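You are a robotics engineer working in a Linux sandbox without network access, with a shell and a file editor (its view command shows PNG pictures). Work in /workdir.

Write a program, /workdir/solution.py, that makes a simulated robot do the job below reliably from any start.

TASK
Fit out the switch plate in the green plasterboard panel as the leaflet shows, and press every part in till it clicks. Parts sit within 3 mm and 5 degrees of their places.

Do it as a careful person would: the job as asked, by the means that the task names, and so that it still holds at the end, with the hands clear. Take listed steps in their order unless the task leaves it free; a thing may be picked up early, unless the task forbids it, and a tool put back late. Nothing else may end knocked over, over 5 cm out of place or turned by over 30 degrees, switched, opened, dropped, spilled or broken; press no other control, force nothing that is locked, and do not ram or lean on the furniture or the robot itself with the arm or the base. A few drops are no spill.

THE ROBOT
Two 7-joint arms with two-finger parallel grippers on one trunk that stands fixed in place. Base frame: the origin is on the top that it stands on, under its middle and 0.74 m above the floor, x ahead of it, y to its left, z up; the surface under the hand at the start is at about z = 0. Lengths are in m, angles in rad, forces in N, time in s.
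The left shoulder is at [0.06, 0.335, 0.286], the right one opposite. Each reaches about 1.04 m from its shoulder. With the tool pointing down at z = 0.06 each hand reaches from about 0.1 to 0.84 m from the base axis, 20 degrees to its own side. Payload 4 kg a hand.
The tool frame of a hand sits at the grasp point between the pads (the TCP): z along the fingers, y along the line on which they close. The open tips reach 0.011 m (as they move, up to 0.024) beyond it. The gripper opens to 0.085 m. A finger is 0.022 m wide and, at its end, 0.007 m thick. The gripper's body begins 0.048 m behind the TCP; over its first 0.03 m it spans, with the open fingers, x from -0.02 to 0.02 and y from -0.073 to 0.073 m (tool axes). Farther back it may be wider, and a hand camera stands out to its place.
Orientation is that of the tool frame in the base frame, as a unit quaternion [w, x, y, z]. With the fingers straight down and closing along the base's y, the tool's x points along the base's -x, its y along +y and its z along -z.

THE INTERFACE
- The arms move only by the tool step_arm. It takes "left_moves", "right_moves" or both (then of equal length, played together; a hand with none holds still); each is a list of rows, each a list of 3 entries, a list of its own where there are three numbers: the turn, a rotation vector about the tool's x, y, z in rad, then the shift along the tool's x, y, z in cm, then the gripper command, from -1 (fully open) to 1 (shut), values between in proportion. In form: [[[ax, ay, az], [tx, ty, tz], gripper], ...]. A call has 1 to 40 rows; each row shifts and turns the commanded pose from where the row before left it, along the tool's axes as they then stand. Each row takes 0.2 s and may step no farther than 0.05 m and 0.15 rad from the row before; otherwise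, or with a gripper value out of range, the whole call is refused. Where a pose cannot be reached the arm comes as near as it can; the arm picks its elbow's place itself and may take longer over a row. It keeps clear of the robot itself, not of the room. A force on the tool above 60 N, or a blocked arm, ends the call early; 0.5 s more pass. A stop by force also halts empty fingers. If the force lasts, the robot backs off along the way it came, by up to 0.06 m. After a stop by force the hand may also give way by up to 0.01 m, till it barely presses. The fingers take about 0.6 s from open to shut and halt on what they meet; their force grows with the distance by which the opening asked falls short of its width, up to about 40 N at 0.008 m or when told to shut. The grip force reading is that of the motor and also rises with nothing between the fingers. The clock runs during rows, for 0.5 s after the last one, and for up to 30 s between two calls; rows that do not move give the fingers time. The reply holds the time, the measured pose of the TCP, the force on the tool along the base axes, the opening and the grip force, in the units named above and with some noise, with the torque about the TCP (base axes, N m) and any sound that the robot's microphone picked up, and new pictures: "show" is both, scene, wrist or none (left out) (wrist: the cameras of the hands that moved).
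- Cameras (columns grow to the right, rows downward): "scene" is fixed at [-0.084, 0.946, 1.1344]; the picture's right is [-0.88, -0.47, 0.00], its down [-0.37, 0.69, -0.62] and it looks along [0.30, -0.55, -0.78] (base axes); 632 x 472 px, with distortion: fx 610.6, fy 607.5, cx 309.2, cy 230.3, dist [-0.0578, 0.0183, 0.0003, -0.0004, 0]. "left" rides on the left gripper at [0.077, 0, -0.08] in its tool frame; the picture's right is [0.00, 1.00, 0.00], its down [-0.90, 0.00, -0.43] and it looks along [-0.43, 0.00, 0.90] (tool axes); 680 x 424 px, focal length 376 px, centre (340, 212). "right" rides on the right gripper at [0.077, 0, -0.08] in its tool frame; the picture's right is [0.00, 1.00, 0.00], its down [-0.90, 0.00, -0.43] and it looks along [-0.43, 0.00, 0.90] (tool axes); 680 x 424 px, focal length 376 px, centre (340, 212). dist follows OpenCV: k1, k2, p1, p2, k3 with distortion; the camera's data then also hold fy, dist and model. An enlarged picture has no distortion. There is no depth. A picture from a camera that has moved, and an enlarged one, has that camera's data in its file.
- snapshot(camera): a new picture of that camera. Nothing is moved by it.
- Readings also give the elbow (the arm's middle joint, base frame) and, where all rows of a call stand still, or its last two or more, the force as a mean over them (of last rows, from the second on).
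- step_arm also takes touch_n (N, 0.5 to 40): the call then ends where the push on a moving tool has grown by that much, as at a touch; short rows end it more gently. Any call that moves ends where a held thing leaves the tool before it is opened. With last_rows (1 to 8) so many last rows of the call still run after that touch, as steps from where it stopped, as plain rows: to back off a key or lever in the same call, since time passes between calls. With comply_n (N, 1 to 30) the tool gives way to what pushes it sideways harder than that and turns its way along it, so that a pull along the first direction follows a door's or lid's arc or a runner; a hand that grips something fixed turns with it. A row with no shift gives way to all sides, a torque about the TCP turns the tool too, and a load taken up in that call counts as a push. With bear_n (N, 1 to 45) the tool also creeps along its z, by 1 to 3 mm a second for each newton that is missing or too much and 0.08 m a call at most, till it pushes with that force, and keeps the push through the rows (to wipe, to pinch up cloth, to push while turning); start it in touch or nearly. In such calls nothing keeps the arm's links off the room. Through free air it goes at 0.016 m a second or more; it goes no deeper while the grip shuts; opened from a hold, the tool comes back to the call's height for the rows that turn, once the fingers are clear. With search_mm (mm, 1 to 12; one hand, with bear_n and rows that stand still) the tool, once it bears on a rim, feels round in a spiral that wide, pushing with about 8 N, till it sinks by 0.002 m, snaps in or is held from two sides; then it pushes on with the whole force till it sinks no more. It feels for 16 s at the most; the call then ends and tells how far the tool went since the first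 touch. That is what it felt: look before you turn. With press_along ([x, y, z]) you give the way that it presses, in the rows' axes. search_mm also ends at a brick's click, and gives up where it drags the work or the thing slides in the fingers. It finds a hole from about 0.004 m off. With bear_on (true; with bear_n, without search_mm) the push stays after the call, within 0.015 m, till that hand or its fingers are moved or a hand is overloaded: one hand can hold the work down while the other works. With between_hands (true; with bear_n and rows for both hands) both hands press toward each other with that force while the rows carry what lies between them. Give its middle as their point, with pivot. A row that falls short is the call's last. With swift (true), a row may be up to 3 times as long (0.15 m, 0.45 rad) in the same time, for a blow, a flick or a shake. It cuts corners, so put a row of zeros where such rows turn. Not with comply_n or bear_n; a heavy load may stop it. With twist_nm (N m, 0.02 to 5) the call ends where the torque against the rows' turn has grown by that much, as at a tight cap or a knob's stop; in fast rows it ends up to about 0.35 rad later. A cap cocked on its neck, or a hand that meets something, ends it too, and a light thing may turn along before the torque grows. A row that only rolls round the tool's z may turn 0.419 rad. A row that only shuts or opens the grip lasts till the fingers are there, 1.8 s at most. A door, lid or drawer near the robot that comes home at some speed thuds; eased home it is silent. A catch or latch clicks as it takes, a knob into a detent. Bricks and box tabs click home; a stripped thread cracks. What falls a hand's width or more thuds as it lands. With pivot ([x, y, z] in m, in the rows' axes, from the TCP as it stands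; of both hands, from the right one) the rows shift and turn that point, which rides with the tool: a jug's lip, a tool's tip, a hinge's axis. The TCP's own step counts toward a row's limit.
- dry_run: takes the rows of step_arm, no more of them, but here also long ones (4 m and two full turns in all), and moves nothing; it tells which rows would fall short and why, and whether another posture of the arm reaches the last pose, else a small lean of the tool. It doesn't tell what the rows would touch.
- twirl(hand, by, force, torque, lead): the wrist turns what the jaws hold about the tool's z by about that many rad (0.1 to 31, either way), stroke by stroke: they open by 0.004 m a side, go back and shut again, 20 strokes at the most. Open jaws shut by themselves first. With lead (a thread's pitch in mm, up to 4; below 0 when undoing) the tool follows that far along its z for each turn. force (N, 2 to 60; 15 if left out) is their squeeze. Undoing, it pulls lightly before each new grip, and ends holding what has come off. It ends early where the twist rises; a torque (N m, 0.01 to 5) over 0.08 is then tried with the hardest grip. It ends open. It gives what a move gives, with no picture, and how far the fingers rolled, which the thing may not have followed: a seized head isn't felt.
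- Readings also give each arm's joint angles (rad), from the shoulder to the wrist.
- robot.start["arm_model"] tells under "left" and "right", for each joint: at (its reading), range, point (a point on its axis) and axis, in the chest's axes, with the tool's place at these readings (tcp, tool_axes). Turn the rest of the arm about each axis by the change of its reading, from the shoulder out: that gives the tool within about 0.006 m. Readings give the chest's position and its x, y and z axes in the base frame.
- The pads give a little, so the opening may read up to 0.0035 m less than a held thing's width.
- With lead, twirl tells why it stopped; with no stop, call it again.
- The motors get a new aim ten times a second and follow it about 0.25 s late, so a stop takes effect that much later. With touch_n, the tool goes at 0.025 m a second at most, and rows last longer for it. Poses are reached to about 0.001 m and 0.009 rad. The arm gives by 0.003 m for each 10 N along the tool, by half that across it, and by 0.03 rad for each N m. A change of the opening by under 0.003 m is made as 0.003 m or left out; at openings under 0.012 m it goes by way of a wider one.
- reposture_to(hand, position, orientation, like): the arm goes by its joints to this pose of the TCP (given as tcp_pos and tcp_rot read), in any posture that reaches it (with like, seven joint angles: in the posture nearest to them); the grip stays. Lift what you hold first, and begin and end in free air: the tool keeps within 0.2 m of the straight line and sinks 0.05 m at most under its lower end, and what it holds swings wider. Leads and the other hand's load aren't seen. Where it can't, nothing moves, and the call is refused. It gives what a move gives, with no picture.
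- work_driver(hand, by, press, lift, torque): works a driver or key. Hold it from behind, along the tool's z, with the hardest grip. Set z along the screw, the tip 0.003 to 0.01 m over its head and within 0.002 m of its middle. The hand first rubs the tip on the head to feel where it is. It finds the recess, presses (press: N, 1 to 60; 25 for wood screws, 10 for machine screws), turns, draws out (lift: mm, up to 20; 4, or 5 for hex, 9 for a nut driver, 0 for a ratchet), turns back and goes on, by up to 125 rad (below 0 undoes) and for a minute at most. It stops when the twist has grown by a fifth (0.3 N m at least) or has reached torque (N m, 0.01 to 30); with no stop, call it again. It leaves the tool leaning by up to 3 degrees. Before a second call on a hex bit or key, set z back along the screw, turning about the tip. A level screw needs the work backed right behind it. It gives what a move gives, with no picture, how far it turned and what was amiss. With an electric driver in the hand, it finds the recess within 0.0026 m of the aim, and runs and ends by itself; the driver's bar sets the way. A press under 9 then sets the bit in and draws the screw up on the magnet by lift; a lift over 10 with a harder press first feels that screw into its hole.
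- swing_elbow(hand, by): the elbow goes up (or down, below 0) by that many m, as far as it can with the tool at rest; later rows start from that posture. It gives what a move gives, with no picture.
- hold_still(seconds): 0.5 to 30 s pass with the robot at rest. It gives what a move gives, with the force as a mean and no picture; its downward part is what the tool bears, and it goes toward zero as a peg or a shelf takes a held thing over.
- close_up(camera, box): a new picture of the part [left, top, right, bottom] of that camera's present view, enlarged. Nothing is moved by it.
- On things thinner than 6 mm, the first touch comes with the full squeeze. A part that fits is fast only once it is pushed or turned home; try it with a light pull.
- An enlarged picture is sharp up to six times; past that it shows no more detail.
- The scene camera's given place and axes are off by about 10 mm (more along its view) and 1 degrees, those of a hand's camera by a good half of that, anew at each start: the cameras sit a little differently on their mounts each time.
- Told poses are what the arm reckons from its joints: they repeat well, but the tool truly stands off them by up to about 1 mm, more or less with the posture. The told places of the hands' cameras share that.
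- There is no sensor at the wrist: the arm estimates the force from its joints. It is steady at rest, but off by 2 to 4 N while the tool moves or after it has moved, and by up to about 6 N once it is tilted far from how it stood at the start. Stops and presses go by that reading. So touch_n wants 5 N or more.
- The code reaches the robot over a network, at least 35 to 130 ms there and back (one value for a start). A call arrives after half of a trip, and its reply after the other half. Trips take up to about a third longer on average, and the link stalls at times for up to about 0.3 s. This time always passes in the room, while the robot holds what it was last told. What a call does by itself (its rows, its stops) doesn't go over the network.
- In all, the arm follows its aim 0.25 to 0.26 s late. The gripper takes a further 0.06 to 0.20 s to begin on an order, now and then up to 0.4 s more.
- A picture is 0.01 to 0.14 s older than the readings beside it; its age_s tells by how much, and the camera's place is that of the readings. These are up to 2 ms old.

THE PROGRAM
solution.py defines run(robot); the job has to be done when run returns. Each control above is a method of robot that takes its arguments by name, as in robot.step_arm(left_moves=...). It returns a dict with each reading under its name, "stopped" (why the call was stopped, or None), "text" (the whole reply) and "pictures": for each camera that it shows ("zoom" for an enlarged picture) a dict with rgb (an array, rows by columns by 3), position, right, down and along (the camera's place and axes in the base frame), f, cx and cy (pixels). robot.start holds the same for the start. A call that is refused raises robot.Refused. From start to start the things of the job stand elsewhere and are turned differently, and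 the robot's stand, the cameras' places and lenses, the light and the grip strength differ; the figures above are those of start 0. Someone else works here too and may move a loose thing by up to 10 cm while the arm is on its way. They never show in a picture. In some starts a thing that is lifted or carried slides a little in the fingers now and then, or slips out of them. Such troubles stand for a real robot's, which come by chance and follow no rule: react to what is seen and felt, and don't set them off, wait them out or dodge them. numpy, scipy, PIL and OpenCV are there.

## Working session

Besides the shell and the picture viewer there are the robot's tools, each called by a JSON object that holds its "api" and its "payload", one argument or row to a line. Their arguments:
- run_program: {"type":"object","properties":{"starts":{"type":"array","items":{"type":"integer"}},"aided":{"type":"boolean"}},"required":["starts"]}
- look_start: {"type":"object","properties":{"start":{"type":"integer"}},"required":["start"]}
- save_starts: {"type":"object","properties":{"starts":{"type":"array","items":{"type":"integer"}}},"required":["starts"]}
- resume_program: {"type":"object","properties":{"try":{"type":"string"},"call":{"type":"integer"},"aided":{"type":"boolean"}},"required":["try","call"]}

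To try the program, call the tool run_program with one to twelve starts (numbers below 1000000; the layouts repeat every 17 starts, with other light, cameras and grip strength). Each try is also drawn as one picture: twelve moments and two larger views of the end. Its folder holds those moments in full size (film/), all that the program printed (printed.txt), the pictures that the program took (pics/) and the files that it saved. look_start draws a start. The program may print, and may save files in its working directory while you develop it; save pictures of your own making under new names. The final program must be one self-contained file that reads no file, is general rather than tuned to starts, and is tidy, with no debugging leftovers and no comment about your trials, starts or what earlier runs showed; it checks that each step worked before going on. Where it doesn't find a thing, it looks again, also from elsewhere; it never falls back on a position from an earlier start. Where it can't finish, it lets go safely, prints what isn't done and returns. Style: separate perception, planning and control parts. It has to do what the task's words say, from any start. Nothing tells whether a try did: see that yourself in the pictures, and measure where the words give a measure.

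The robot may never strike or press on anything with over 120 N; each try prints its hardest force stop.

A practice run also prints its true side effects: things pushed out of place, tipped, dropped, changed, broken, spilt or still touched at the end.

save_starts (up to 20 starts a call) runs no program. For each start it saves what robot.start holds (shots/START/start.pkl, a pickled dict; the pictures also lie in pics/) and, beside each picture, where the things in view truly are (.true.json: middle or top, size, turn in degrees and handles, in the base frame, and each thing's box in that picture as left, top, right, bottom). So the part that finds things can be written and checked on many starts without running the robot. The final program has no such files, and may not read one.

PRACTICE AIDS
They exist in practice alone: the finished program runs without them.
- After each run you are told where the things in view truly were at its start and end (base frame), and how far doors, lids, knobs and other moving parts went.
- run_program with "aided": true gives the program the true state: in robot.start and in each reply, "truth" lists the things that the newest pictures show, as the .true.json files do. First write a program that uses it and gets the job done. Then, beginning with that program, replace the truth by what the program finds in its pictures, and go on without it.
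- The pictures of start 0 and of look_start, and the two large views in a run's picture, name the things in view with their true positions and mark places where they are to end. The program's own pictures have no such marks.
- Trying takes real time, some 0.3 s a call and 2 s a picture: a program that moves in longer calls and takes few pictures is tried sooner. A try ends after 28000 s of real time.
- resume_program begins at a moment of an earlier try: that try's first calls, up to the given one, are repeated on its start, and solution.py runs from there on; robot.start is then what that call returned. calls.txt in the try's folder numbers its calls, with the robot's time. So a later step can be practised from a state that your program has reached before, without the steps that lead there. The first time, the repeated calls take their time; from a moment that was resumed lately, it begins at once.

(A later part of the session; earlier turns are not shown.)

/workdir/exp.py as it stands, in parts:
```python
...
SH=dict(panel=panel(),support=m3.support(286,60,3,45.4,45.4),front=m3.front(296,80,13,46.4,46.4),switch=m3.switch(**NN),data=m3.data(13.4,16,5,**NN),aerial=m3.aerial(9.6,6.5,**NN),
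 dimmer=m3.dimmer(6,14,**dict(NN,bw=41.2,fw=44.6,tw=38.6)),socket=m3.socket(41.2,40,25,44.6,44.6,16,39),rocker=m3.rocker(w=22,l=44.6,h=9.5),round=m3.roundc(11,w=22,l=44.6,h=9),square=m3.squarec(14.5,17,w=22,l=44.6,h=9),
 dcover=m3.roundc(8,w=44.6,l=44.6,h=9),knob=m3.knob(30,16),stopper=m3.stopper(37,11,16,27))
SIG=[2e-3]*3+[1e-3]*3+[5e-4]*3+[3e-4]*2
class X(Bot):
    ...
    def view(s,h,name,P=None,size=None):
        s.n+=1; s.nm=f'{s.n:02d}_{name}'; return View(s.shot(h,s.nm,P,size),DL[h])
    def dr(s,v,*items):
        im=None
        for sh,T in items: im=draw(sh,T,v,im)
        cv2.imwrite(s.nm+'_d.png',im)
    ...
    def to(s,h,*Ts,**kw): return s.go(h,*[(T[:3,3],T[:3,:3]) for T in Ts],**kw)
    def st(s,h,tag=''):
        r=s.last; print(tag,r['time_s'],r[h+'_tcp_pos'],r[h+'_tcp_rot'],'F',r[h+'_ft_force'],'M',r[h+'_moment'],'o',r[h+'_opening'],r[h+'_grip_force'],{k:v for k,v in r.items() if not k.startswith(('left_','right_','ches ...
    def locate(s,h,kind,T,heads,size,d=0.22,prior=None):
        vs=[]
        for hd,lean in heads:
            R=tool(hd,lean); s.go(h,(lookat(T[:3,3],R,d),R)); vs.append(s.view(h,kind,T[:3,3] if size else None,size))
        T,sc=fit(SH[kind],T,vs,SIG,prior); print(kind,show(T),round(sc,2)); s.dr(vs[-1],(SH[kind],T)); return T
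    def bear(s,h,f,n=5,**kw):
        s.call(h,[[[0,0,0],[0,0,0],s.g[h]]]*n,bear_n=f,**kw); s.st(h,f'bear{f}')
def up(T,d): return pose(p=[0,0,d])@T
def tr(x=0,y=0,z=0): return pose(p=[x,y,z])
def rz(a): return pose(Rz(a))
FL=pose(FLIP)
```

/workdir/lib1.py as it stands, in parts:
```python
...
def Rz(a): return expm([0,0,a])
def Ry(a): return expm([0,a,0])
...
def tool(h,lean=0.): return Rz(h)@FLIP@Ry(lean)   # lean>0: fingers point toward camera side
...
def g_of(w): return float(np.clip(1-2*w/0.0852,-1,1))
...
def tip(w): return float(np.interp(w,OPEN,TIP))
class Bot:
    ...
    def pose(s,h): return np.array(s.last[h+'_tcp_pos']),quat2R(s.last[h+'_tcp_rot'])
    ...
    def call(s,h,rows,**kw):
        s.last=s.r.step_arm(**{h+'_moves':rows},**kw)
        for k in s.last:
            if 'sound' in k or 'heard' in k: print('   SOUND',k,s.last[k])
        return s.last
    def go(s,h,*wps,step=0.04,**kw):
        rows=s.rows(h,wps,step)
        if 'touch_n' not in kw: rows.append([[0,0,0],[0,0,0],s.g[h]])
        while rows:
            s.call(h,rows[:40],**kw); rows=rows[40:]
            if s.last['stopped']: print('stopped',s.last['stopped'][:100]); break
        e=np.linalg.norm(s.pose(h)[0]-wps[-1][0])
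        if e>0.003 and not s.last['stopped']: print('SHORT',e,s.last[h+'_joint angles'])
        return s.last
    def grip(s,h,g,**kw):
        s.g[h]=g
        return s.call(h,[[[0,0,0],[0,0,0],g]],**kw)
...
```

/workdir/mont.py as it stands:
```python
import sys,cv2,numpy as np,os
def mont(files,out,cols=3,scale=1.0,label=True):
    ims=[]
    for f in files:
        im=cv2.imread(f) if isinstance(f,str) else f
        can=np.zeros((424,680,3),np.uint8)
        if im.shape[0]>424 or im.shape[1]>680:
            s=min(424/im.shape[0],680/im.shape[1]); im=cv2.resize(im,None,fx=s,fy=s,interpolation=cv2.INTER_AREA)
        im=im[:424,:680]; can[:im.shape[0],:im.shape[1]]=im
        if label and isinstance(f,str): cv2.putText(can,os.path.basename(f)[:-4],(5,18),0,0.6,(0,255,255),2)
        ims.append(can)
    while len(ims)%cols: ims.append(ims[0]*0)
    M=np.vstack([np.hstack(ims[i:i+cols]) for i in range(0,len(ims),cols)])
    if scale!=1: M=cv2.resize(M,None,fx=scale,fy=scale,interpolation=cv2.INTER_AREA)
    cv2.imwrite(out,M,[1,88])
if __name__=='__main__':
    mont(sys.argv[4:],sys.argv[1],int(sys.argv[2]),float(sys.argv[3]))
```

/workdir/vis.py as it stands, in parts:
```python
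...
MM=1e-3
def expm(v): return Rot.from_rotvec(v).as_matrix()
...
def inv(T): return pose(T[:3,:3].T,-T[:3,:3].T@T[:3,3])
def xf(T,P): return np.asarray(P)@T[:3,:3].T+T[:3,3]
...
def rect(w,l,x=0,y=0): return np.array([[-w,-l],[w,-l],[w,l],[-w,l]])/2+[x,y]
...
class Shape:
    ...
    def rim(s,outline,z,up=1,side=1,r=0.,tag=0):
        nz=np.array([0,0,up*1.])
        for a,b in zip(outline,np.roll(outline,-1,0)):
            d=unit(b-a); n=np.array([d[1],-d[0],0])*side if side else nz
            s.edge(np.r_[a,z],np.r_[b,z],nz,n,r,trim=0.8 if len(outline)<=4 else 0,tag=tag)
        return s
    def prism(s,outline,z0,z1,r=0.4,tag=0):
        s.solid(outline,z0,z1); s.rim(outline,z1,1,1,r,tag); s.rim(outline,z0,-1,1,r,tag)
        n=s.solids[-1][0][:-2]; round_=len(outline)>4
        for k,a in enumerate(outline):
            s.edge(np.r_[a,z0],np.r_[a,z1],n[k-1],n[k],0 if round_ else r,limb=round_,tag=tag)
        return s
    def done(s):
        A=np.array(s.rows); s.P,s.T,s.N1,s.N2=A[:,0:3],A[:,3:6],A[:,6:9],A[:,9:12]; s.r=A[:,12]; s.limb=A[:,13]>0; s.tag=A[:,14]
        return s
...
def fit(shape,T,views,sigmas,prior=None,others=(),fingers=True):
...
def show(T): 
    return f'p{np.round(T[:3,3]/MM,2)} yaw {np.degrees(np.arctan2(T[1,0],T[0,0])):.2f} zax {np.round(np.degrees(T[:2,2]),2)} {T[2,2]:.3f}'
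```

{"api": "resume_program", "payload": {
  "try": "007_start3",
  "call": 35
}}

```text
start 3: the program ran to its end; ended at 139 s after 61 calls; force stops 0; side effects: none; picture: runs/008_start3/film.png
truly, at the start (base frame, m): plasterboard panel middle [0.385, -0.054, 0.03], turned -93.0 degrees; support frame middle [0.42, 0.345, 0.015], turned 0.0 degrees; socket module middle [0.284, 0.237, 0.03], turned 168.0 degrees; switch module middle [0.38, 0.272, 0.02], turned -45.0 degrees; rocker middle [0.316, -0.437, 0.014], turned -69.0 degrees; switch module middle [0.45, 0.163, 0.02], turned -72.0 degrees; rocker middle [0.235, -0.347, 0.009], turned 128.0 degrees; aerial module middle [0.473, 0.245, 0.02], turned 30.0 degrees; data module middle [0.541, 0.127, 0.014], turned -72.0 degrees; dimmer module middle [0.552, 0.266, 0.034], turned 110.0 degrees; round hole cover middle [0.385, -0.285, 0.014], turned -90.0 degrees; square hole cover middle [0.446, -0.337, 0.014], turned 82.0 degrees; dimmer cover middle [0.31, -0.347, 0.014], turned -159.0 degrees; front frame middle [0.515, -0.466, 0.014], turned -176.0 degrees; dimmer knob middle [0.486, -0.276, 0.017], turned -66.0 degrees; dust stopper middle [0.505, -0.347, 0.023], turned -90.0 degrees
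truly, at the end (base frame, m): plasterboard panel middle [0.385, -0.054, 0.03], turned -93.0 degrees; support frame middle [0.385, -0.054, 0.06], turned 87.0 degrees; socket module middle [0.284, 0.237, 0.03], turned 168.0 degrees; switch module middle [0.38, 0.272, 0.02], turned -45.0 degrees; rocker middle [0.316, -0.437, 0.014], turned -69.0 degrees; switch module middle [0.45, 0.163, 0.02], turned -72.0 degrees; rocker middle [0.235, -0.347, 0.009], turned 128.0 degrees; aerial module middle [0.473, 0.245, 0.02], turned 30.0 degrees; data module middle [0.541, 0.127, 0.014], turned -72.0 degrees; dimmer module middle [0.552, 0.266, 0.034], turned 110.0 degrees; round hole cover middle [0.385, -0.285, 0.014], turned -90.0 degrees; square hole cover middle [0.446, -0.337, 0.014], turned 82.0 degrees; dimmer cover middle [0.31, -0.347, 0.014], turned -159.0 degrees; front frame middle [0.515, -0.466, 0.014], turned -176.0 degrees; dimmer knob middle [0.486, -0.276, 0.017], turned -66.0 degrees; dust stopper middle [0.505, -0.347, 0.023], turned -90.0 degrees
0.778]
[0, 0, 2] 5 cmd [-0.8 -0.8 -2. ] meas [-0.8 -0.8 -1.7] err [ 0.  -0.   0.3] [ 0.   -0.11 -0.  ] [0.0, -0.1, -2.2] [0.623, 0.459, -0.122, 1.787, 0.068, 0.902, -0.775]
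[0, 0, -2] 5 cmd [ -0.8  -0.8 -12. ] meas [ -0.4  -1.  -12.5] err [ 0.4 -0.2 -0.5] [0. 0. 0.] [0.3, -0.4, -0.7] [0.627, 0.476, -0.119, 1.799, 0.07, 0.873, -0.778]
[0, 0, 2] 5 cmd [-0.8 -0.8 -2. ] meas [-0.9 -0.9 -2.3] err [-0.1 -0.1 -0.3] [ 0.   -0.11 -0.  ] [1.6, -0.9, -2.6] [0.625, 0.461, -0.12, 1.787, 0.068, 0.901, -0.775]
[0, 0, -2] 5 cmd [ -0.8  -0.8 -12. ] meas [ -0.6  -0.9 -12.6] err [ 0.2 -0.1 -0.6] [0. 0. 0.] [-0.3, 0.1, 0.3] [0.627, 0.476, -0.119, 1.799, 0.07, 0.873, -0.777]
[0, 0, 0] 1 cmd [ -0.8  -0.8 -12. ] meas [ -0.5  -1.  -12.4] err [ 0.3 -0.2 -0.4] [0. 0. 0.] [-0.2, 0.2, 0.3] [0.627, 0.476, -0.119, 1.799, 0.07, 0.873, -0.777]
[0, 0, 0] 1 cmd [ -0.8  -0.8 -12. ] meas [ -0.5  -1.  -12.4] err [ 0.3 -0.2 -0.4] [0. 0. 0.] [-0.2, 0.2, 0.3] [0.627, 0.476, -0.119, 1.799, 0.07, 0.873, -0.777]
[0, 0, 0] 1 cmd [ -0.8  -0.8 -12. ] meas [ -0.5  -1.  -12.4] err [ 0.3 -0.2 -0.4] [0. 0. 0.] [-0.2, 0.2, 0.3] [0.627, 0.476, -0.119, 1.799, 0.07, 0.873, -0.777]
[0, 0, 0] 1 cmd [ -0.8  -0.8 -12. ] meas [ -0.5  -1.  -12.4] err [ 0.3 -0.2 -0.4] [0. 0. 0.] [-0.2, 0.2, 0.3] [0.627, 0.476, -0.119, 1.799, 0.07, 0.873, -0.777]
[0, 0, 0] 1 cmd [ -0.8  -0.8 -12. ] meas [ -0.5  -0.9 -12.4] err [ 0.3 -0.1 -0.4] [-0.    0.   -0.46] [-0.2, -0.1, 0.7] [0.625, 0.476, -0.12, 1.799, 0.072, 0.873, -0.77]
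[0, 0, 0] 1 cmd [ -0.8  -0.8 -12. ] meas [ -0.5  -1.  -12.4] err [ 0.3 -0.2 -0.4] [-0.    0.   -0.46] [-0.2, -0.1, 0.7] [0.625, 0.476, -0.12, 1.799, 0.072, 0.873, -0.77]
[0, 0, 0] 1 cmd [ -0.8  -0.8 -12. ] meas [ -0.5  -0.9 -12.4] err [ 0.3 -0.1 -0.4] [-0.    0.   -0.92] [-0.3, 0.0, 0.6] [0.623, 0.476, -0.124, 1.799, 0.073, 0.873, -0.763]
[0, 0, 0] 1 cmd [ -0.8  -0.8 -12. ] meas [ -0.5  -1.  -12.4] err [ 0.3 -0.2 -0.4] [-0.    0.   -0.92] [-0.3, 0.1, 0.6] [0.623, 0.476, -0.124, 1.799, 0.073, 0.873, -0.763]
[0, 0, 0] 1 cmd [ -0.8  -0.8 -12. ] meas [ -0.5  -1.  -12.4] err [ 0.3 -0.2 -0.4] [-0.   -0.11 -0.46] [-0.2, -0.3, 0.4] [0.625, 0.476, -0.12, 1.799, 0.072, 0.871, -0.77]
[0, 0, 0] 1 cmd [ -0.8  -0.8 -12. ] meas [ -0.5  -1.  -12.5] err [ 0.3 -0.2 -0.5] [-0.   -0.11 -0.46] [-0.2, -0.3, 0.5] [0.625, 0.476, -0.12, 1.799, 0.072, 0.871, -0.77]
[0, 0, 0] 1 cmd [ -0.8  -0.8 -12. ] meas [ -0.5  -1.  -12.5] err [ 0.3 -0.2 -0.5] [ 0.   -0.11 -0.  ] [-0.2, -0.2, 0.3] [0.627, 0.476, -0.119, 1.799, 0.07, 0.871, -0.777]
```

```bash
cd /workdir; cut -c1-170 runs/008_start3/printed.txt | head -47
```

```text
 71.4 [0.3853, 0.0497, 0.1603] [-0.001, 1.0, 0.0, -0.002] F [-0.1, 0.6, -2.5] M [-0.04, 0.12, 0.04] o 0.0 37.2 {"left joints allow a turn about the tool's z of": [4.887, 
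[0, 0, 0] 1 cmd [0. 0. 0.] meas [0.1 0.1 0. ] err [0.1 0.1 0. ] [0. 0. 0.] [-0.1, 0.6, -2.4] [0.62, 0.457, -0.124, 1.784, 0.068, 0.909, -0.773]
[0, 0, 0] 1 cmd [0. 0. 0.] meas [0.1 0.1 0. ] err [0.1 0.1 0. ] [0. 0. 0.] [-0.2, 0.6, -2.5] [0.62, 0.457, -0.124, 1.784, 0.068, 0.909, -0.773]
[0, 0, 0] 1 cmd [0. 0. 0.] meas [0.  0.1 0. ] err [0.  0.1 0. ] [0. 0. 0.] [-0.1, 0.6, -2.5] [0.62, 0.457, -0.124, 1.784, 0.068, 0.909, -0.773]
[0.4, 0, 0] 1 cmd [0.4 0.  0. ] meas [0.1 0.1 0. ] err [-0.3  0.1  0. ] [0. 0. 0.] [-0.2, 0.6, -2.5] [0.62, 0.457, -0.124, 1.784, 0.068, 0.909, -0.773]
[0.4, 0, 0] 1 cmd [0.8 0.  0. ] meas [1.1 0.4 0.3] err [0.3 0.4 0.3] [0. 0. 0.] [-0.5, -0.1, -2.2] [0.618, 0.459, -0.124, 1.782, 0.068, 0.909, -0.771]
[0.4, 0, 0] 1 cmd [1.2 0.  0. ] meas [1.1 0.3 0.3] err [-0.1  0.3  0.3] [0. 0. 0.] [-0.5, -0.2, -2.2] [0.618, 0.459, -0.124, 1.782, 0.068, 0.909, -0.771]
[0.4, 0, 0] 1 cmd [1.6 0.  0. ] meas [ 2.3  0.3 -0.1] err [ 0.7  0.3 -0.1] [0. 0. 0.] [-0.5, 0.0, -2.1] [0.616, 0.459, -0.124, 1.778, 0.068, 0.909, -0.77]
[0.4, 0, 0] 1 cmd [2. 0. 0.] meas [ 2.3  0.3 -0.1] err [ 0.3  0.3 -0.1] [0. 0. 0.] [-0.5, 0.0, -2.1] [0.616, 0.459, -0.124, 1.778, 0.068, 0.909, -0.77]
[0.4, 0, 0] 1 cmd [2.4 0.  0. ] meas [ 2.3  0.3 -0.1] err [-0.1  0.3 -0.1] [ 0.   -0.11 -0.  ] [-0.5, 0.0, -2.1] [0.616, 0.459, -0.124, 1.778, 0.068, 0.909, -0.77]
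[-0.4, 0, 0] 1 cmd [2. 0. 0.] meas [ 2.3  0.3 -0.1] err [ 0.3  0.3 -0.1] [ 0.   -0.11 -0.  ] [-0.5, 0.0, -2.2] [0.616, 0.459, -0.124, 1.778, 0.068, 0.909, -0.77]
[-0.4, 0, 0] 1 cmd [1.6 0.  0. ] meas [ 2.3  0.3 -0.1] err [ 0.7  0.3 -0.1] [0. 0. 0.] [-0.5, 0.0, -2.2] [0.616, 0.459, -0.124, 1.778, 0.068, 0.909, -0.77]
[-0.4, 0, 0] 1 cmd [1.2 0.  0. ] meas [0.9 0.3 0.1] err [-0.3  0.3  0.1] [ 0.   -0.11 -0.  ] [0.2, -0.1, -2.2] [0.618, 0.457, -0.124, 1.782, 0.068, 0.909, -0.771]
[-0.4, 0, 0] 1 cmd [0.8 0.  0. ] meas [1.  0.3 0.1] err [0.2 0.3 0.1] [ 0.   -0.11 -0.  ] [0.2, -0.1, -2.3] [0.618, 0.459, -0.124, 1.782, 0.068, 0.909, -0.771]
[-0.4, 0, 0] 1 cmd [0.4 0.  0. ] meas [1.  0.3 0.1] err [0.6 0.3 0.1] [ 0.   -0.11 -0.  ] [0.2, -0.1, -2.3] [0.618, 0.459, -0.124, 1.782, 0.068, 0.909, -0.771]
[-0.4, 0, 0] 1 cmd [0. 0. 0.] meas [0.2 0.2 0.2] err [0.2 0.2 0.2] [ 0.   -0.11 -0.  ] [0.5, 0.2, -2.3] [0.62, 0.457, -0.124, 1.784, 0.068, 0.908, -0.773]
[-0.4, 0, 0] 1 cmd [-0.4  0.   0. ] meas [0.2 0.2 0.1] err [0.6 0.2 0.1] [0. 0. 0.] [0.5, 0.1, -2.4] [0.62, 0.457, -0.124, 1.784, 0.068, 0.908, -0.773]
[-0.4, 0, 0] 1 cmd [-0.8  0.   0. ] meas [-0.7 -0.1 -0.1] err [ 0.1 -0.1 -0.1] [ 0.   -0.11 -0.  ] [0.7, 0.2, -1.9] [0.621, 0.456, -0.124, 1.785, 0.068, 0.908, -0.775]
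[0, 0.4, 0] 1 cmd [-0.8  0.4  0. ] meas [-0.7  0.  -0.1] err [ 0.1 -0.4 -0.1] [ 0.   -0.11 -0.  ] [0.7, 0.2, -1.8] [0.621, 0.456, -0.124, 1.785, 0.068, 0.908, -0.775]
[0, 0.4, 0] 1 cmd [-0.8  0.8  0. ] meas [-1.2  0.9  0. ] err [-0.4  0.1  0. ] [ 0.   -0.11 -0.  ] [0.2, -0.3, -2.0] [0.62, 0.454, -0.124, 1.789, 0.068, 0.906, -0.773]
[0, 0.4, 0] 1 cmd [-0.8  1.2  0. ] meas [-1.2  0.8  0. ] err [-0.4 -0.4  0. ] [ 0.   -0.11 -0.  ] [0.2, -0.2, -2.0] [0.62, 0.454, -0.124, 1.789, 0.068, 0.906, -0.773]
[0, 0.4, 0] 1 cmd [-0.8  1.6  0. ] meas [-0.2  1.4  0.1] err [ 0.6 -0.2  0.1] [ 0.   -0.11 -0.  ] [-0.7, 0.0, -1.5] [0.618, 0.454, -0.124, 1.787, 0.068, 0.906, -0.771]
[0, 0.4, 0] 1 cmd [-0.8  2.   0. ] meas [-0.3  1.4 -0.2] err [ 0.5 -0.6 -0.2] [0. 0. 0.] [-0.6, -0.1, -1.5] [0.618, 0.456, -0.124, 1.787, 0.068, 0.906, -0.771]
[0, 0.4, 0] 1 cmd [-0.8  2.4  0. ] meas [-0.3  2.5  0. ] err [0.5 0.1 0. ] [ 0.   -0.11 -0.  ] [-0.7, -0.5, -1.5] [0.616, 0.454, -0.124, 1.791, 0.068, 0.904, -0.77]
[0, -0.4, 0] 1 cmd [-0.8  2.   0. ] meas [-0.3  2.5 -0.1] err [ 0.5  0.5 -0.1] [0. 0. 0.] [-0.8, -0.6, -1.5] [0.616, 0.454, -0.124, 1.791, 0.068, 0.904, -0.77]
[0, -0.4, 0] 1 cmd [-0.8  1.6  0. ] meas [-0.3  1.6 -0.1] err [ 0.5 -0.  -0.1] [0. 0. 0.] [-0.9, 0.1, -1.6] [0.618, 0.456, -0.124, 1.787, 0.068, 0.906, -0.771]
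[0, -0.4, 0] 1 cmd [-0.8  1.2  0. ] meas [-0.3  1.6 -0.1] err [ 0.5  0.4 -0.1] [0. 0. 0.] [-0.9, 0.1, -1.6] [0.618, 0.456, -0.124, 1.787, 0.068, 0.906, -0.771]
[0, -0.4, 0] 1 cmd [-0.8  0.8  0. ] meas [-0.3  1.6 -0.1] err [ 0.5  0.8 -0.1] [ 0.   -0.11 -0.  ] [-0.9, 0.1, -1.5] [0.618, 0.456, -0.124, 1.787, 0.068, 0.906, -0.771]
[0, -0.4, 0] 1 cmd [-0.8  0.4  0. ] meas [-1.2  0.5 -0.2] err [-0.4  0.1 -0.2] [0. 0. 0.] [-0.5, 1.1, -1.3] [0.621, 0.456, -0.124, 1.787, 0.068, 0.906, -0.775]
[0, -0.4, 0] 1 cmd [-0.8  0.   0. ] meas [-1.2  0.5 -0.2] err [-0.4  0.5 -0.2] [0. 0. 0.] [-0.4, 1.1, -1.3] [0.621, 0.456, -0.124, 1.787, 0.068, 0.906, -0.775]
[0, -0.4, 0] 1 cmd [-0.8 -0.4  0. ] meas [-1.1 -0.8 -0.4] err [-0.3 -0.4 -0.4] [0. 0. 0.] [-0.4, 1.2, -1.2] [0.623, 0.457, -0.124, 1.785, 0.068, 0.906, -0.775]
[0, -0.4, 0] 1 cmd [-0.8 -0.8  0. ] meas [-1.1 -0.7 -0.4] err [-0.3  0.1 -0.4] [0. 0. 0.] [-0.4, 1.2, -1.2] [0.621, 0.457, -0.124, 1.785, 0.068, 0.906, -0.775]
[0, 0, -2] 1 cmd [-0.8 -0.8 -2. ] meas [-1.  -0.4 -2.3] err [-0.2  0.4 -0.3] [0. 0. 0.] [-0.9, 0.7, -0.3] [0.623, 0.461, -0.124, 1.789, 0.07, 0.901, -0.777]
[0, 0, -2] 1 cmd [-0.8 -0.8 -4. ] meas [-1.  -0.5 -4.5] err [-0.2  0.3 -0.5] [0. 0. 0.] [-0.8, -0.3, -0.1] [0.623, 0.464, -0.122, 1.791, 0.07, 0.895, -0.777]
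[0, 0, -2] 1 cmd [-0.8 -0.8 -6. ] meas [-0.9 -0.6 -6.4] err [-0.1  0.2 -0.4] [0. 0. 0.] [-0.3, 0.0, 0.1] [0.623, 0.466, -0.122, 1.794, 0.07, 0.888, -0.777]
[0, 0, -2] 1 cmd [-0.8 -0.8 -8. ] meas [-0.7 -0.8 -8. ] err [ 0.1 -0.  -0. ] [0. 0. 0.] [-0.3, -0.2, 0.3] [0.623, 0.469, -0.122, 1.794, 0.07, 0.885, -0.777]
[0, 0, -2] 1 cmd [ -0.8  -0.8 -10. ] meas [ -0.8  -0.7 -10.1] err [ 0.   0.1 -0.1] [ 0.   -0.11 -0.  ] [-0.1, -0.4, 0.5] [0.623, 0.473, -0.122, 1.798, 0.072, 0.878, -0.77
[0, 0, -2] 1 cmd [ -0.8  -0.8 -12. ] meas [ -0.8  -0.7 -12.4] err [ 0.   0.1 -0.4] [0. 0. 0.] [-0.1, 0.1, 0.7] [0.625, 0.476, -0.122, 1.801, 0.072, 0.873, -0.778]
[0, 0, 10] 1 cmd [-0.8 -0.8 -2. ] meas [-1.1 -0.3 -2.1] err [-0.3  0.5 -0.1] [ 0.   -0.11 -0.  ] [-0.1, -0.2, -2.1] [0.623, 0.459, -0.122, 1.789, 0.068, 0.901, -0.775]
[0, 0, -10] 1 cmd [ -0.8  -0.8 -12. ] meas [ -0.9  -0.6 -12.5] err [-0.1  0.2 -0.5] [0. 0. 0.] [-0.4, -0.3, 0.5] [0.625, 0.476, -0.12, 1.801, 0.072, 0.873, -0.778]
[0, 0, 10] 1 cmd [-0.8 -0.8 -2. ] meas [-1.  -0.5 -1.9] err [-0.2  0.3  0.1] [ 0.   -0.11 -0.  ] [-0.1, 0.4, -2.1] [0.623, 0.459, -0.122, 1.789, 0.068, 0.901, -0.775]
[0, 0, -10] 1 cmd [ -0.8  -0.8 -12. ] meas [ -0.9  -0.7 -12.2] err [-0.1  0.1 -0.2] [0. 0. 0.] [0.3, 1.1, 0.2] [0.625, 0.476, -0.12, 1.801, 0.072, 0.873, -0.778]
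[0, 0, 10] 1 cmd [-0.8 -0.8 -2. ] meas [-1.  -0.4 -1.8] err [-0.2  0.4  0.2] [0. 0. 0.] [-0.5, 0.3, -1.4] [0.623, 0.459, -0.122, 1.789, 0.068, 0.902, -0.775]
[0, 0, -10] 1 cmd [ -0.8  -0.8 -12. ] meas [ -0.7  -0.7 -12.4] err [ 0.1  0.1 -0.4] [0. 0. 0.] [-0.2, 0.2, 0.3] [0.625, 0.476, -0.12, 1.801, 0.072, 0.873, -0.778]
[0, 0, 2] 5 cmd [-0.8 -0.8 -2. ] meas [-0.6 -0.7 -2.2] err [ 0.2  0.1 -0.2] [ 0.   -0.11 -0.  ] [-0.3, -1.5, -1.7] [0.623, 0.459, -0.122, 1.787, 0.068, 0.901, -0.775]
[0, 0, -2] 5 cmd [ -0.8  -0.8 -12. ] meas [ -0.6  -1.  -11.7] err [ 0.2 -0.2  0.3] [0. 0. 0.] [-1.3, -0.6, -0.1] [0.625, 0.476, -0.12, 1.799, 0.07, 0.874, -0.778]
[0, 0, 2] 5 cmd [-0.8 -0.8 -2. ] meas [-0.8 -0.8 -1.7] err [ 0.  -0.   0.3] [ 0.   -0.11 -0.  ] [0.0, -0.1, -2.2] [0.623, 0.459, -0.122, 1.787, 0.068, 0.902, -0.775]
```

```bash
cd /workdir; cat >> exp.py <<'EOF'
LEVEL=[1e-3,1e-3,1,.05,.05,.05]
def level(T): return pose(Rz(np.arctan2(T[1,0],T[0,0])),T[:3,3])
def support2():
    s=Shape(2).prism(rect(286,60),-5,0,0.3)
    for k in range(4): s.rim(rect(45.4,45.4,(k-1.5)*71),0,1,-1)
    return s.done()
SH['support']=support2()
def pick(b,h,kind,T,zt,w,extra=0.016,turn=0.,lean=0.):
    G=tr(z=zt)@rz(turn)@FL@pose(Ry(lean))@tr(z=-tip(w))
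    b.g[h]=g_of(w+extra); b.to(h,up(T@G,0.05)); b.to(h,T@G,step=0.01); b.grip(h,1); b.st(h,'grip'); b.to(h,up(T@G,0.1))
    return inhand(b,h,kind,inv(G))
def inhand(b,h,kind,H,size=0.075):
    v=b.view(h,'held',(b.T(h)@H)[:3,3],size); T,sc=fit(SH[kind],v.tool@H,[v],SIG[3:],[.05,.05,.05,.003,.003,.003]); print('inhand',show(inv(v.tool@H)@T),round(sc,2)); b.dr(v,(SH[kind],T))
    return inv(v.tool)@T
def target(b,h,kind,H,F,x,size=0.12):
    v=b.view(h,'tgt',xf(F,[x,0,0]),size); held=v.tool@H
    F2,sc=fit(SH['support'],F,[v],SIG[3:],[1e-3,1e-3,.01,.003,.003,.001],others=[(SH[kind].solids,held)]); print('target',show(inv(F)@F2),round(sc,2)); b.dr(v,(SH[kind],held),(SH['support'],F2))
    return F2
def touch(b,h,T,depth,n=6):
    b.to(h,up(T,-depth),step=0.002,touch_n=n)
def unload(b,h):
    b.bear(h,1.5,6)
EOF
sed -i "s/print('stopped',s.last\['stopped'\]\[:100\])/print('stopped',s.last['stopped'][:70]) if 'as much as was asked' not in s.last['stopped'] else 0/" lib1.py
sed -i "s/if not k.startswith(('left_','right_','chest')) and k not in('time_s',/if not k.startswith(('left','right','chest')) and k not in('stopped','time_s',/" exp.py
cat > solution.py <<'EOF'
import sys,os,time; sys.path.insert(0,'/workdir')
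from exp import *
def run(robot):
    b=X(robot); h='left'; b.g[h]=-1
    F=b.locate(h,'support',pose(Rz(np.radians(-92.7)),[0.3855,-0.0533,0.065]),[(0,0.45)],None,0.22,LEVEL)
    T=b.locate(h,'socket',pose(Rz(np.radians(168.4-180)),[0.2842,0.2378,0.034]),[(0,0.45),(1,0.1)],0.08)
    H=pick(b,h,'socket',T,0.008,0.0446)
    S=F@tr(-0.1065,0,-0.005)@rz(np.pi)
    b.to(h,up(S@inv(H),0.06)); b.to(h,up(S@inv(H),0.04)); H=inhand(b,h,'socket',H); F=target(b,h,'socket',H,F,-0.1065)
    S=F@tr(-0.1065,0,-0.005)@rz(np.pi)
    for dx,dy in [(0,0),(1,0),(2,0),(3,0),(-1,0),(-2,0),(0,0.7),(0,1.5),(0,2.5),(0,-0.7),(0,-1.5),(0,0)]:
        A=S@tr(dx*MM,dy*MM)@inv(H); b.to(h,up(A,0.034)); touch(b,h,A,0.003)
        print(dx,dy,show(inv(S)@b.T(h)@H),b.last[h+'_ft_force'])
        b.bear(h,8); print('      ',show(inv(S)@b.T(h)@H))
        b.to(h,up(A,0.038))
    H=inhand(b,h,'socket',H)
    A=S@inv(H); b.to(h,up(A,0.034)); touch(b,h,A,0.003)
    for f in (5,10,15,20,25,30,40):
        b.bear(h,f); print('      ',show(inv(S)@b.T(h)@H))
        if b.last.get('heard'): break
    unload(b,h); b.grip(h,g_of(0.056)); b.st(h); b.to(h,up(b.T(h),0.06))
    T=b.locate(h,'socket',S,[(0,0.45),(1,0.1)],0.08); print('rel',show(inv(F)@T))
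EOF
```

```text
(no output)
```

{"api": "resume_program", "payload": {
  "try": "007_start3",
  "call": 35
}}

```text
start 3: the program ran to its end; ended at 188 s after 80 calls; force stops 0; side effects: none; picture: runs/009_start3/film.png
truly, at the start (base frame, m): plasterboard panel middle [0.385, -0.054, 0.03], turned -93.0 degrees; support frame middle [0.42, 0.345, 0.015], turned 0.0 degrees; socket module middle [0.284, 0.237, 0.03], turned 168.0 degrees; switch module middle [0.38, 0.272, 0.02], turned -45.0 degrees; rocker middle [0.316, -0.437, 0.014], turned -69.0 degrees; switch module middle [0.45, 0.163, 0.02], turned -72.0 degrees; rocker middle [0.235, -0.347, 0.009], turned 128.0 degrees; aerial module middle [0.473, 0.245, 0.02], turned 30.0 degrees; data module middle [0.541, 0.127, 0.014], turned -72.0 degrees; dimmer module middle [0.552, 0.266, 0.034], turned 110.0 degrees; round hole cover middle [0.385, -0.285, 0.014], turned -90.0 degrees; square hole cover middle [0.446, -0.337, 0.014], turned 82.0 degrees; dimmer cover middle [0.31, -0.347, 0.014], turned -159.0 degrees; front frame middle [0.515, -0.466, 0.014], turned -176.0 degrees; dimmer knob middle [0.486, -0.276, 0.017], turned -66.0 degrees; dust stopper middle [0.505, -0.347, 0.023], turned -90.0 degrees
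truly, at the end (base frame, m): plasterboard panel middle [0.387, -0.048, 0.03], turned -93.0 degrees; support frame middle [0.387, -0.048, 0.06], turned 87.0 degrees; socket module middle [0.393, 0.059, 0.056], turned -93.0 degrees; switch module middle [0.38, 0.272, 0.02], turned -45.0 degrees; rocker middle [0.316, -0.437, 0.014], turned -69.0 degrees; switch module middle [0.45, 0.163, 0.02], turned -72.0 degrees; rocker middle [0.235, -0.347, 0.009], turned 128.0 degrees; data module middle [0.541, 0.127, 0.014], turned -72.0 degrees; dimmer module middle [0.552, 0.266, 0.034], turned 110.0 degrees; round hole cover middle [0.385, -0.285, 0.014], turned -90.0 degrees; square hole cover middle [0.446, -0.337, 0.014], turned 82.0 degrees; dimmer cover middle [0.31, -0.347, 0.014], turned -159.0 degrees; front frame middle [0.515, -0.466, 0.014], turned -176.0 degrees; dimmer knob middle [0.486, -0.276, 0.017], turned -66.0 degrees; dust stopper middle [0.505, -0.347, 0.023], turned -90.0 degrees; module board middle [0.42, 0.265, 0.005], turned -90.0 degrees
ar8 151.5 [0.3919, 0.0553, 0.1115] [0.01, 0.72, 0.693, -0.012] F [-0.8, 2.7, -4.5] M [-0.21, 0.22, -0.19] o 0.0444 47.8 {}
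       p[ 0.84 -0.87 21.8 ] yaw 0.19 zax [ 1.16 -0.21] 1.000
0 -1.5 p[-1.42 -2.12 23.7 ] yaw -0.30 zax [0.99 0.27] 1.000 [-1.1, -0.2, -7.7]
bear8 157.1 [0.393, 0.0542, 0.11] [0.011, 0.723, 0.69, -0.009] F [-1.3, 3.6, -3.6] M [-0.23, -0.05, 0.0] o 0.0444 47.9 {}
       p[-0.11 -2.18 20.3 ] yaw -0.30 zax [0.99 0.11] 1.000
0 0 p[-0.41 -0.57 29.81] yaw 0.11 zax [ 1.24 -0.13] 1.000 [-0.7, 0.2, -9.0]
bear8 162.1 [0.3917, 0.0547, 0.1139] [0.006, 0.72, 0.693, -0.013] F [0.2, 1.4, -5.6] M [0.06, 0.33, 0.18] o 0.0444 48.0 {}
       p[ 0.36 -0.47 24.2 ] yaw 0.19 zax [ 0.93 -0.62] 1.000
inhand p[-1.61  0.22 -0.63] yaw -0.99 zax [ 2.89 -0.21] 0.999 0.39
stopped stopped in row 5 (left hand): the held thing left the tool; the comman
bear5 167.2 [0.3935, 0.0534, 0.1093] [-0.003, 0.718, 0.696, 0.015] F [-0.3, -0.1, -1.1] M [-0.02, 0.06, -0.02] o 0.0 38.5 {}
       p[-0.83 -2.92 18.86] yaw -0.41 zax [0.78 0.64] 1.000
bear10 168.7 [0.3944, 0.054, 0.0866] [-0.003, 0.718, 0.696, 0.015] F [-0.1, -0.2, -0.4] M [0.12, 0.07, 0.08] o 0.0 38.6 {}
       p[-0.19 -3.79 -3.84] yaw -0.41 zax [0.78 0.64] 1.000
bear15 170.4 [0.3948, 0.0539, 0.085] [-0.001, 0.718, 0.696, 0.014] F [-3.5, 3.0, 15.3] M [0.09, 0.25, 0.01] o 0.0 38.3 {}
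       p[-0.41 -4.24 -5.43] yaw -0.42 zax [1.02 0.73] 1.000
bear20 172.0 [0.3948, 0.0539, 0.085] [-0.001, 0.717, 0.697, 0.013] F [-4.5, 3.9, 19.6] M [0.06, 0.27, 0.01] o 0.0 38.2 {}
       p[-0.45 -4.21 -5.43] yaw -0.25 zax [1.11 0.66] 1.000
bear25 173.5 [0.3948, 0.0539, 0.0849] [0.001, 0.717, 0.697, 0.012] F [-6.0, 5.2, 25.9] M [0.02, 0.3, 0.02] o 0.0 37.9 {}
       p[-0.58 -4.26 -5.52] yaw -0.26 zax [1.35 0.75] 1.000
bear30 175.0 [0.3948, 0.0539, 0.0848] [0.001, 0.717, 0.697, 0.012] F [-6.9, 6.2, 30.1] M [0.0, 0.33, 0.03] o 0.0 38.0 {}
       p[-0.58 -4.26 -5.62] yaw -0.26 zax [1.35 0.75] 1.000
bear40 176.6 [0.3948, 0.054, 0.0848] [0.001, 0.717, 0.697, 0.011] F [-8.9, 7.9, 38.6] M [0.03, 0.38, 0.03] o 0.0 37.5 {}
       p[-0.53 -4.21 -5.62] yaw -0.26 zax [1.43 0.67] 1.000
bear1.5 178.3 [0.3947, 0.0538, 0.0852] [-0.003, 0.718, 0.696, 0.015] F [-0.2, 0.4, 2.5] M [0.14, 0.17, 0.0] o 0.0 37.9 {}
 180.1 [0.3949, 0.0547, 0.0868] [-0.003, 0.716, 0.698, 0.017] F [0.2, 3.5, 5.0] M [-0.01, 0.13, -0.13] o 0.058 0.4 {}
socket p[392.09  55.79  65.45] yaw 84.95 zax [1.07 2.1 ] 0.999 0.26
rel p[-109.45    1.61    1.39] yaw 177.57 zax [-2.17  0.97] 0.999
```

```bash
cd /workdir; R=$(ls -d runs/* | tail -1); cut -c1-170 $R/printed.txt | grep -v '^bear8'; python3 mont.py v/a.jpg 3 1 $R/*_d.png
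```

```text
support p[385.57 -52.99  64.33] yaw -92.74 zax [-0.   -0.02] 1.000 0.8
SHORT 0.08497495519053123 [0.937, 0.08, -0.201, 2.531, 0.949, 0.531, -1.972]
socket p[284.31 237.98  34.51] yaw -11.66 zax [ 0.26 -0.24] 1.000 0.72
grip 83.9 [0.2842, 0.2382, 0.0643] [0.0, 0.995, -0.104, -0.004] F [0.5, -0.8, -1.3] M [0.16, 0.11, -0.09] o 0.0444 47.9 {}
inhand p[-0.67  0.35 -0.69] yaw -0.05 zax [-0.58 -0.16] 1.000 0.88
inhand p[ 0.02  0.17 -0.06] yaw -0.20 zax [-0.06  0.07] 1.000 0.82
target p[ 0.48 -0.07 -0.3 ] yaw 0.12 zax [-0.  0.] 1.000 0.81
0 0 p[-0.66  0.33  1.88] yaw -0.14 zax [0.1 0. ] 1.000 [-0.6, -0.4, 0.9]
       p[-0.79  0.27  1.68] yaw -0.22 zax [ 0.18 -0.07] 1.000
SHORT 0.003387557560970977 [0.771, 0.504, 0.122, 1.847, -0.098, 0.785, -2.124]
1 0 p[-0.32  0.5   3.48] yaw 0.11 zax [0.02 0.08] 1.000 [-0.7, -1.0, -0.7]
       p[-0.16  0.46  1.58] yaw -0.05 zax [0.1  0.17] 1.000
SHORT 0.0034195964301628333 [0.777, 0.504, 0.133, 1.845, -0.099, 0.792, -2.121]
2 0 p[0.64 0.39 4.38] yaw -0.14 zax [0.1 0. ] 1.000 [-0.2, -1.9, 1.2]
       p[-0.45  0.42  1.68] yaw 0.11 zax [ 0.27 -0.15] 1.000
SHORT 0.003219604150672278 [0.778, 0.503, 0.14, 1.845, -0.105, 0.799, -2.115]
3 0 p[ 2.08 -0.03 24.28] yaw -0.38 zax [0.26 0.17] 1.000 [-2.3, -1.7, -2.0]
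       p[ 1.95  0.03 13.98] yaw -0.38 zax [0.5  0.26] 1.000
-1 0 p[-1.08  0.3   4.57] yaw 0.11 zax [-0.22 -0.01] 1.000 [0.1, 1.3, -0.5]
   SOUND heard snap
       p[-0.29  0.64  0.57] yaw 0.11 zax [-0.06 -0.  ] 1.000
-2 0 p[-2.17 -0.65 18.89] yaw -0.06 zax [ 0.59 -0.15] 1.000 [-1.2, 0.0, -10.3]
       p[-1.51 -0.17 14.8 ] yaw 0.11 zax [ 1.   -0.22] 1.000
0 0.7 p[-0.73 -0.16 30.2 ] yaw -0.14 zax [1.24 0.03] 1.000 [-0.6, 0.8, -9.7]
       p[-0.26 -0.5  24.51] yaw -0.14 zax [ 1.32 -0.05] 1.000
SHORT 0.0031555133092753696 [0.822, 0.508, 0.171, 1.836, -0.108, 0.808, -2.131]
0 1.5 p[ 0.29  0.68 28.59] yaw -0.06 zax [0.75 0.02] 1.000 [-0.3, -1.5, -10.9]
       p[ 0.83  0.61 21.6 ] yaw -0.06 zax [1.23 0.03] 1.000
0 2.5 p[-0.35  2.51 29.59] yaw -0.06 zax [0.67 0.1 ] 1.000 [0.4, -0.4, -9.4]
       p[-0.08  2.03 23.31] yaw -0.06 zax [1.31 0.11] 1.000
0 -0.7 p[-0.32 -0.76 27.2 ] yaw -0.06 zax [ 1.08 -0.13] 1.000 [-0.8, -1.1, -9.0]
       p[ 0.84 -0.87 21.8 ] yaw 0.19 zax [ 1.16 -0.21] 1.000
0 -1.5 p[-1.42 -2.12 23.7 ] yaw -0.30 zax [0.99 0.27] 1.000 [-1.1, -0.2, -7.7]
       p[-0.11 -2.18 20.3 ] yaw -0.30 zax [0.99 0.11] 1.000
0 0 p[-0.41 -0.57 29.81] yaw 0.11 zax [ 1.24 -0.13] 1.000 [-0.7, 0.2, -9.0]
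       p[ 0.36 -0.47 24.2 ] yaw 0.19 zax [ 0.93 -0.62] 1.000
inhand p[-1.61  0.22 -0.63] yaw -0.99 zax [ 2.89 -0.21] 0.999 0.39
stopped stopped in row 5 (left hand): the held thing left the tool; the comman
bear5 167.2 [0.3935, 0.0534, 0.1093] [-0.003, 0.718, 0.696, 0.015] F [-0.3, -0.1, -1.1] M [-0.02, 0.06, -0.02] o 0.0 38.5 {}
       p[-0.83 -2.92 18.86] yaw -0.41 zax [0.78 0.64] 1.000
bear10 168.7 [0.3944, 0.054, 0.0866] [-0.003, 0.718, 0.696, 0.015] F [-0.1, -0.2, -0.4] M [0.12, 0.07, 0.08] o 0.0 38.6 {}
       p[-0.19 -3.79 -3.84] yaw -0.41 zax [0.78 0.64] 1.000
bear15 170.4 [0.3948, 0.0539, 0.085] [-0.001, 0.718, 0.696, 0.014] F [-3.5, 3.0, 15.3] M [0.09, 0.25, 0.01] o 0.0 38.3 {}
       p[-0.41 -4.24 -5.43] yaw -0.42 zax [1.02 0.73] 1.000
bear20 172.0 [0.3948, 0.0539, 0.085] [-0.001, 0.717, 0.697, 0.013] F [-4.5, 3.9, 19.6] M [0.06, 0.27, 0.01] o 0.0 38.2 {}
       p[-0.45 -4.21 -5.43] yaw -0.25 zax [1.11 0.66] 1.000
bear25 173.5 [0.3948, 0.0539, 0.0849] [0.001, 0.717, 0.697, 0.012] F [-6.0, 5.2, 25.9] M [0.02, 0.3, 0.02] o 0.0 37.9 {}
       p[-0.58 -4.26 -5.52] yaw -0.26 zax [1.35 0.75] 1.000
bear30 175.0 [0.3948, 0.0539, 0.0848] [0.001, 0.717, 0.697, 0.012] F [-6.9, 6.2, 30.1] M [0.0, 0.33, 0.03] o 0.0 38.0 {}
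       p[-0.58 -4.26 -5.62] yaw -0.26 zax [1.35 0.75] 1.000
bear40 176.6 [0.3948, 0.054, 0.0848] [0.001, 0.717, 0.697, 0.011] F [-8.9, 7.9, 38.6] M [0.03, 0.38, 0.03] o 0.0 37.5 {}
       p[-0.53 -4.21 -5.62] yaw -0.26 zax [1.43 0.67] 1.000
bear1.5 178.3 [0.3947, 0.0538, 0.0852] [-0.003, 0.718, 0.696, 0.015] F [-0.2, 0.4, 2.5] M [0.14, 0.17, 0.0] o 0.0 37.9 {}
 180.1 [0.3949, 0.0547, 0.0868] [-0.003, 0.716, 0.698, 0.017] F [0.2, 3.5, 5.0] M [-0.01, 0.13, -0.13] o 0.058 0.4 {}
socket p[392.09  55.79  65.45] yaw 84.95 zax [1.07 2.1 ] 0.999 0.26
rel p[-109.45    1.61    1.39] yaw 177.57 zax [-2.17  0.97] 0.999
```

```bash
cd /workdir; cat >> exp.py <<'EOF'
def seat(b,h,kind,H,F,x,z,hover,flip=None,extra=0.010,w=0.0446,off=(0,0),size=0.075):
    S=F@tr(x,0,z)
    if flip is None: flip=(S@inv(H))[1,0]*(1 if h=='left' else -1)>0.5 or (S@inv(H))[0,0]<-0.5
    fl=rz(np.pi*flip); S=S@fl
    b.to(h,up(S@inv(H),hover+0.03)); b.to(h,up(S@inv(H),hover)); H=inhand(b,h,kind,H,size); F=target(b,h,kind,H,F,x,0.12 if size else None)
    S=F@tr(x,0,z)@fl; A=S@tr(off[0],off[1])@inv(H)
    touch(b,h,A,0.003,5); print('  touch',show(inv(S)@b.T(h)@H),b.last[h+'_ft_force'])
    for f in (3,6,10,15,20,25,30,38,45):
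        if b.last.get('heard'): break
        b.call(h,[[[0,0,0],[0,0,0],b.g[h]]]*5,bear_n=f); print('    ',f,show(inv(S)@b.T(h)@H),b.last[h+'_ft_force'])
    b.call(h,[[[0,0,0],[0,0,0],b.g[h]]]*6,bear_n=1.5); print('  unloaded',show(inv(S)@b.T(h)@H))
    b.grip(h,g_of(w+extra)); b.to(h,up(b.T(h),0.06))
    T=b.locate(h,kind,S,[(0,0.45),(1 if h=='left' else -1,0.0)],size and 0.08); print('rel',show(inv(F)@T))
    return F
def stand(b,h,kind,T,zc,alpha,site,head):
    """T lying; pick leaning alpha with the camera at the low side, set upright"""
    if T[2,0]<0: T=T@rz(np.pi)
    th=np.arccos(T[2,2])-alpha
    G=tr(z=0.0035)@pose(Ry(th))@rz(np.pi)@FL@tr(z=0.004-tip(0.0446))
    b.g[h]=g_of(0.06); b.to(h,up(T@G,0.06)); b.to(h,T@G,step=0.01); b.grip(h,1); b.st(h,'grip'); b.to(h,up(T@G,0.1))
    H=inhand(b,h,kind,inv(G))
    S=pose(Rz(head+np.pi),site+np.array([0,0,0.025]))
    b.to(h,up(S@inv(H),0.06)); H=inhand(b,h,kind,H); b.to(h,up(S@inv(H),0.01)); touch(b,h,S@inv(H),0.003,5); print('  touch',show(inv(S)@b.T(h)@H),b.last[h+'_ft_force'])
    b.grip(h,g_of(0.06)); b.to(h,up(b.T(h),0.08))
    return b.locate(h,kind,S,[(0,0.45),(1,0.0)],0.08)
def rv(r,p): return pose(expm(np.radians(r)),np.array(p)*MM)
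EOF
cat > solution.py <<'EOF'
import sys,os,time; sys.path.insert(0,'/workdir')
from exp import *
def run(robot):
    b=X(robot); h='left'; b.g[h]=-1
    F=b.locate(h,'support',pose(Rz(np.radians(-92.7)),[0.3855,-0.0533,0.065]),[(0,0.45)],None,0.22,LEVEL)
    T=pose(Rz(np.radians(168.4-180)),[0.2843,0.238,0.0345])
    H=pick(b,h,'socket',T,0.008,0.0446); F=seat(b,h,'socket',H,F,-0.1065,-0.005,0.04)
    T=rv([0,0,109.65-180],[552.17,266.81,34.18])
    H=pick(b,h,'dimmer',T,0.001,0.0446); F=seat(b,h,'dimmer',H,F,0.1065,-0.005,0.04)
    for kind,T,x in (('aerial',rv([23.18,-85.95,23.95],[469.91,243.96,19.75]),0.0355-0.0113),('switch',rv([-33.62,-81.83,-36.77],[374.8,278.28,20.01]),-0.0355-0.0113),('switch',rv([-54.08,-74.03,-57.37],[448.03,170.82,19.97]),-0.0355+0.0113)):
        T=stand(b,h,kind,T,0,0.45,np.array([0.42,0.35,0.009]),-1.2)
        if T[0,0]<0: T=T@rz(np.pi)
        H=pick(b,h,kind,T,0.002,0.0446); F=seat(b,h,kind,H,F,x,-0.005,0.04)
EOF
```

```text
(no output)
```

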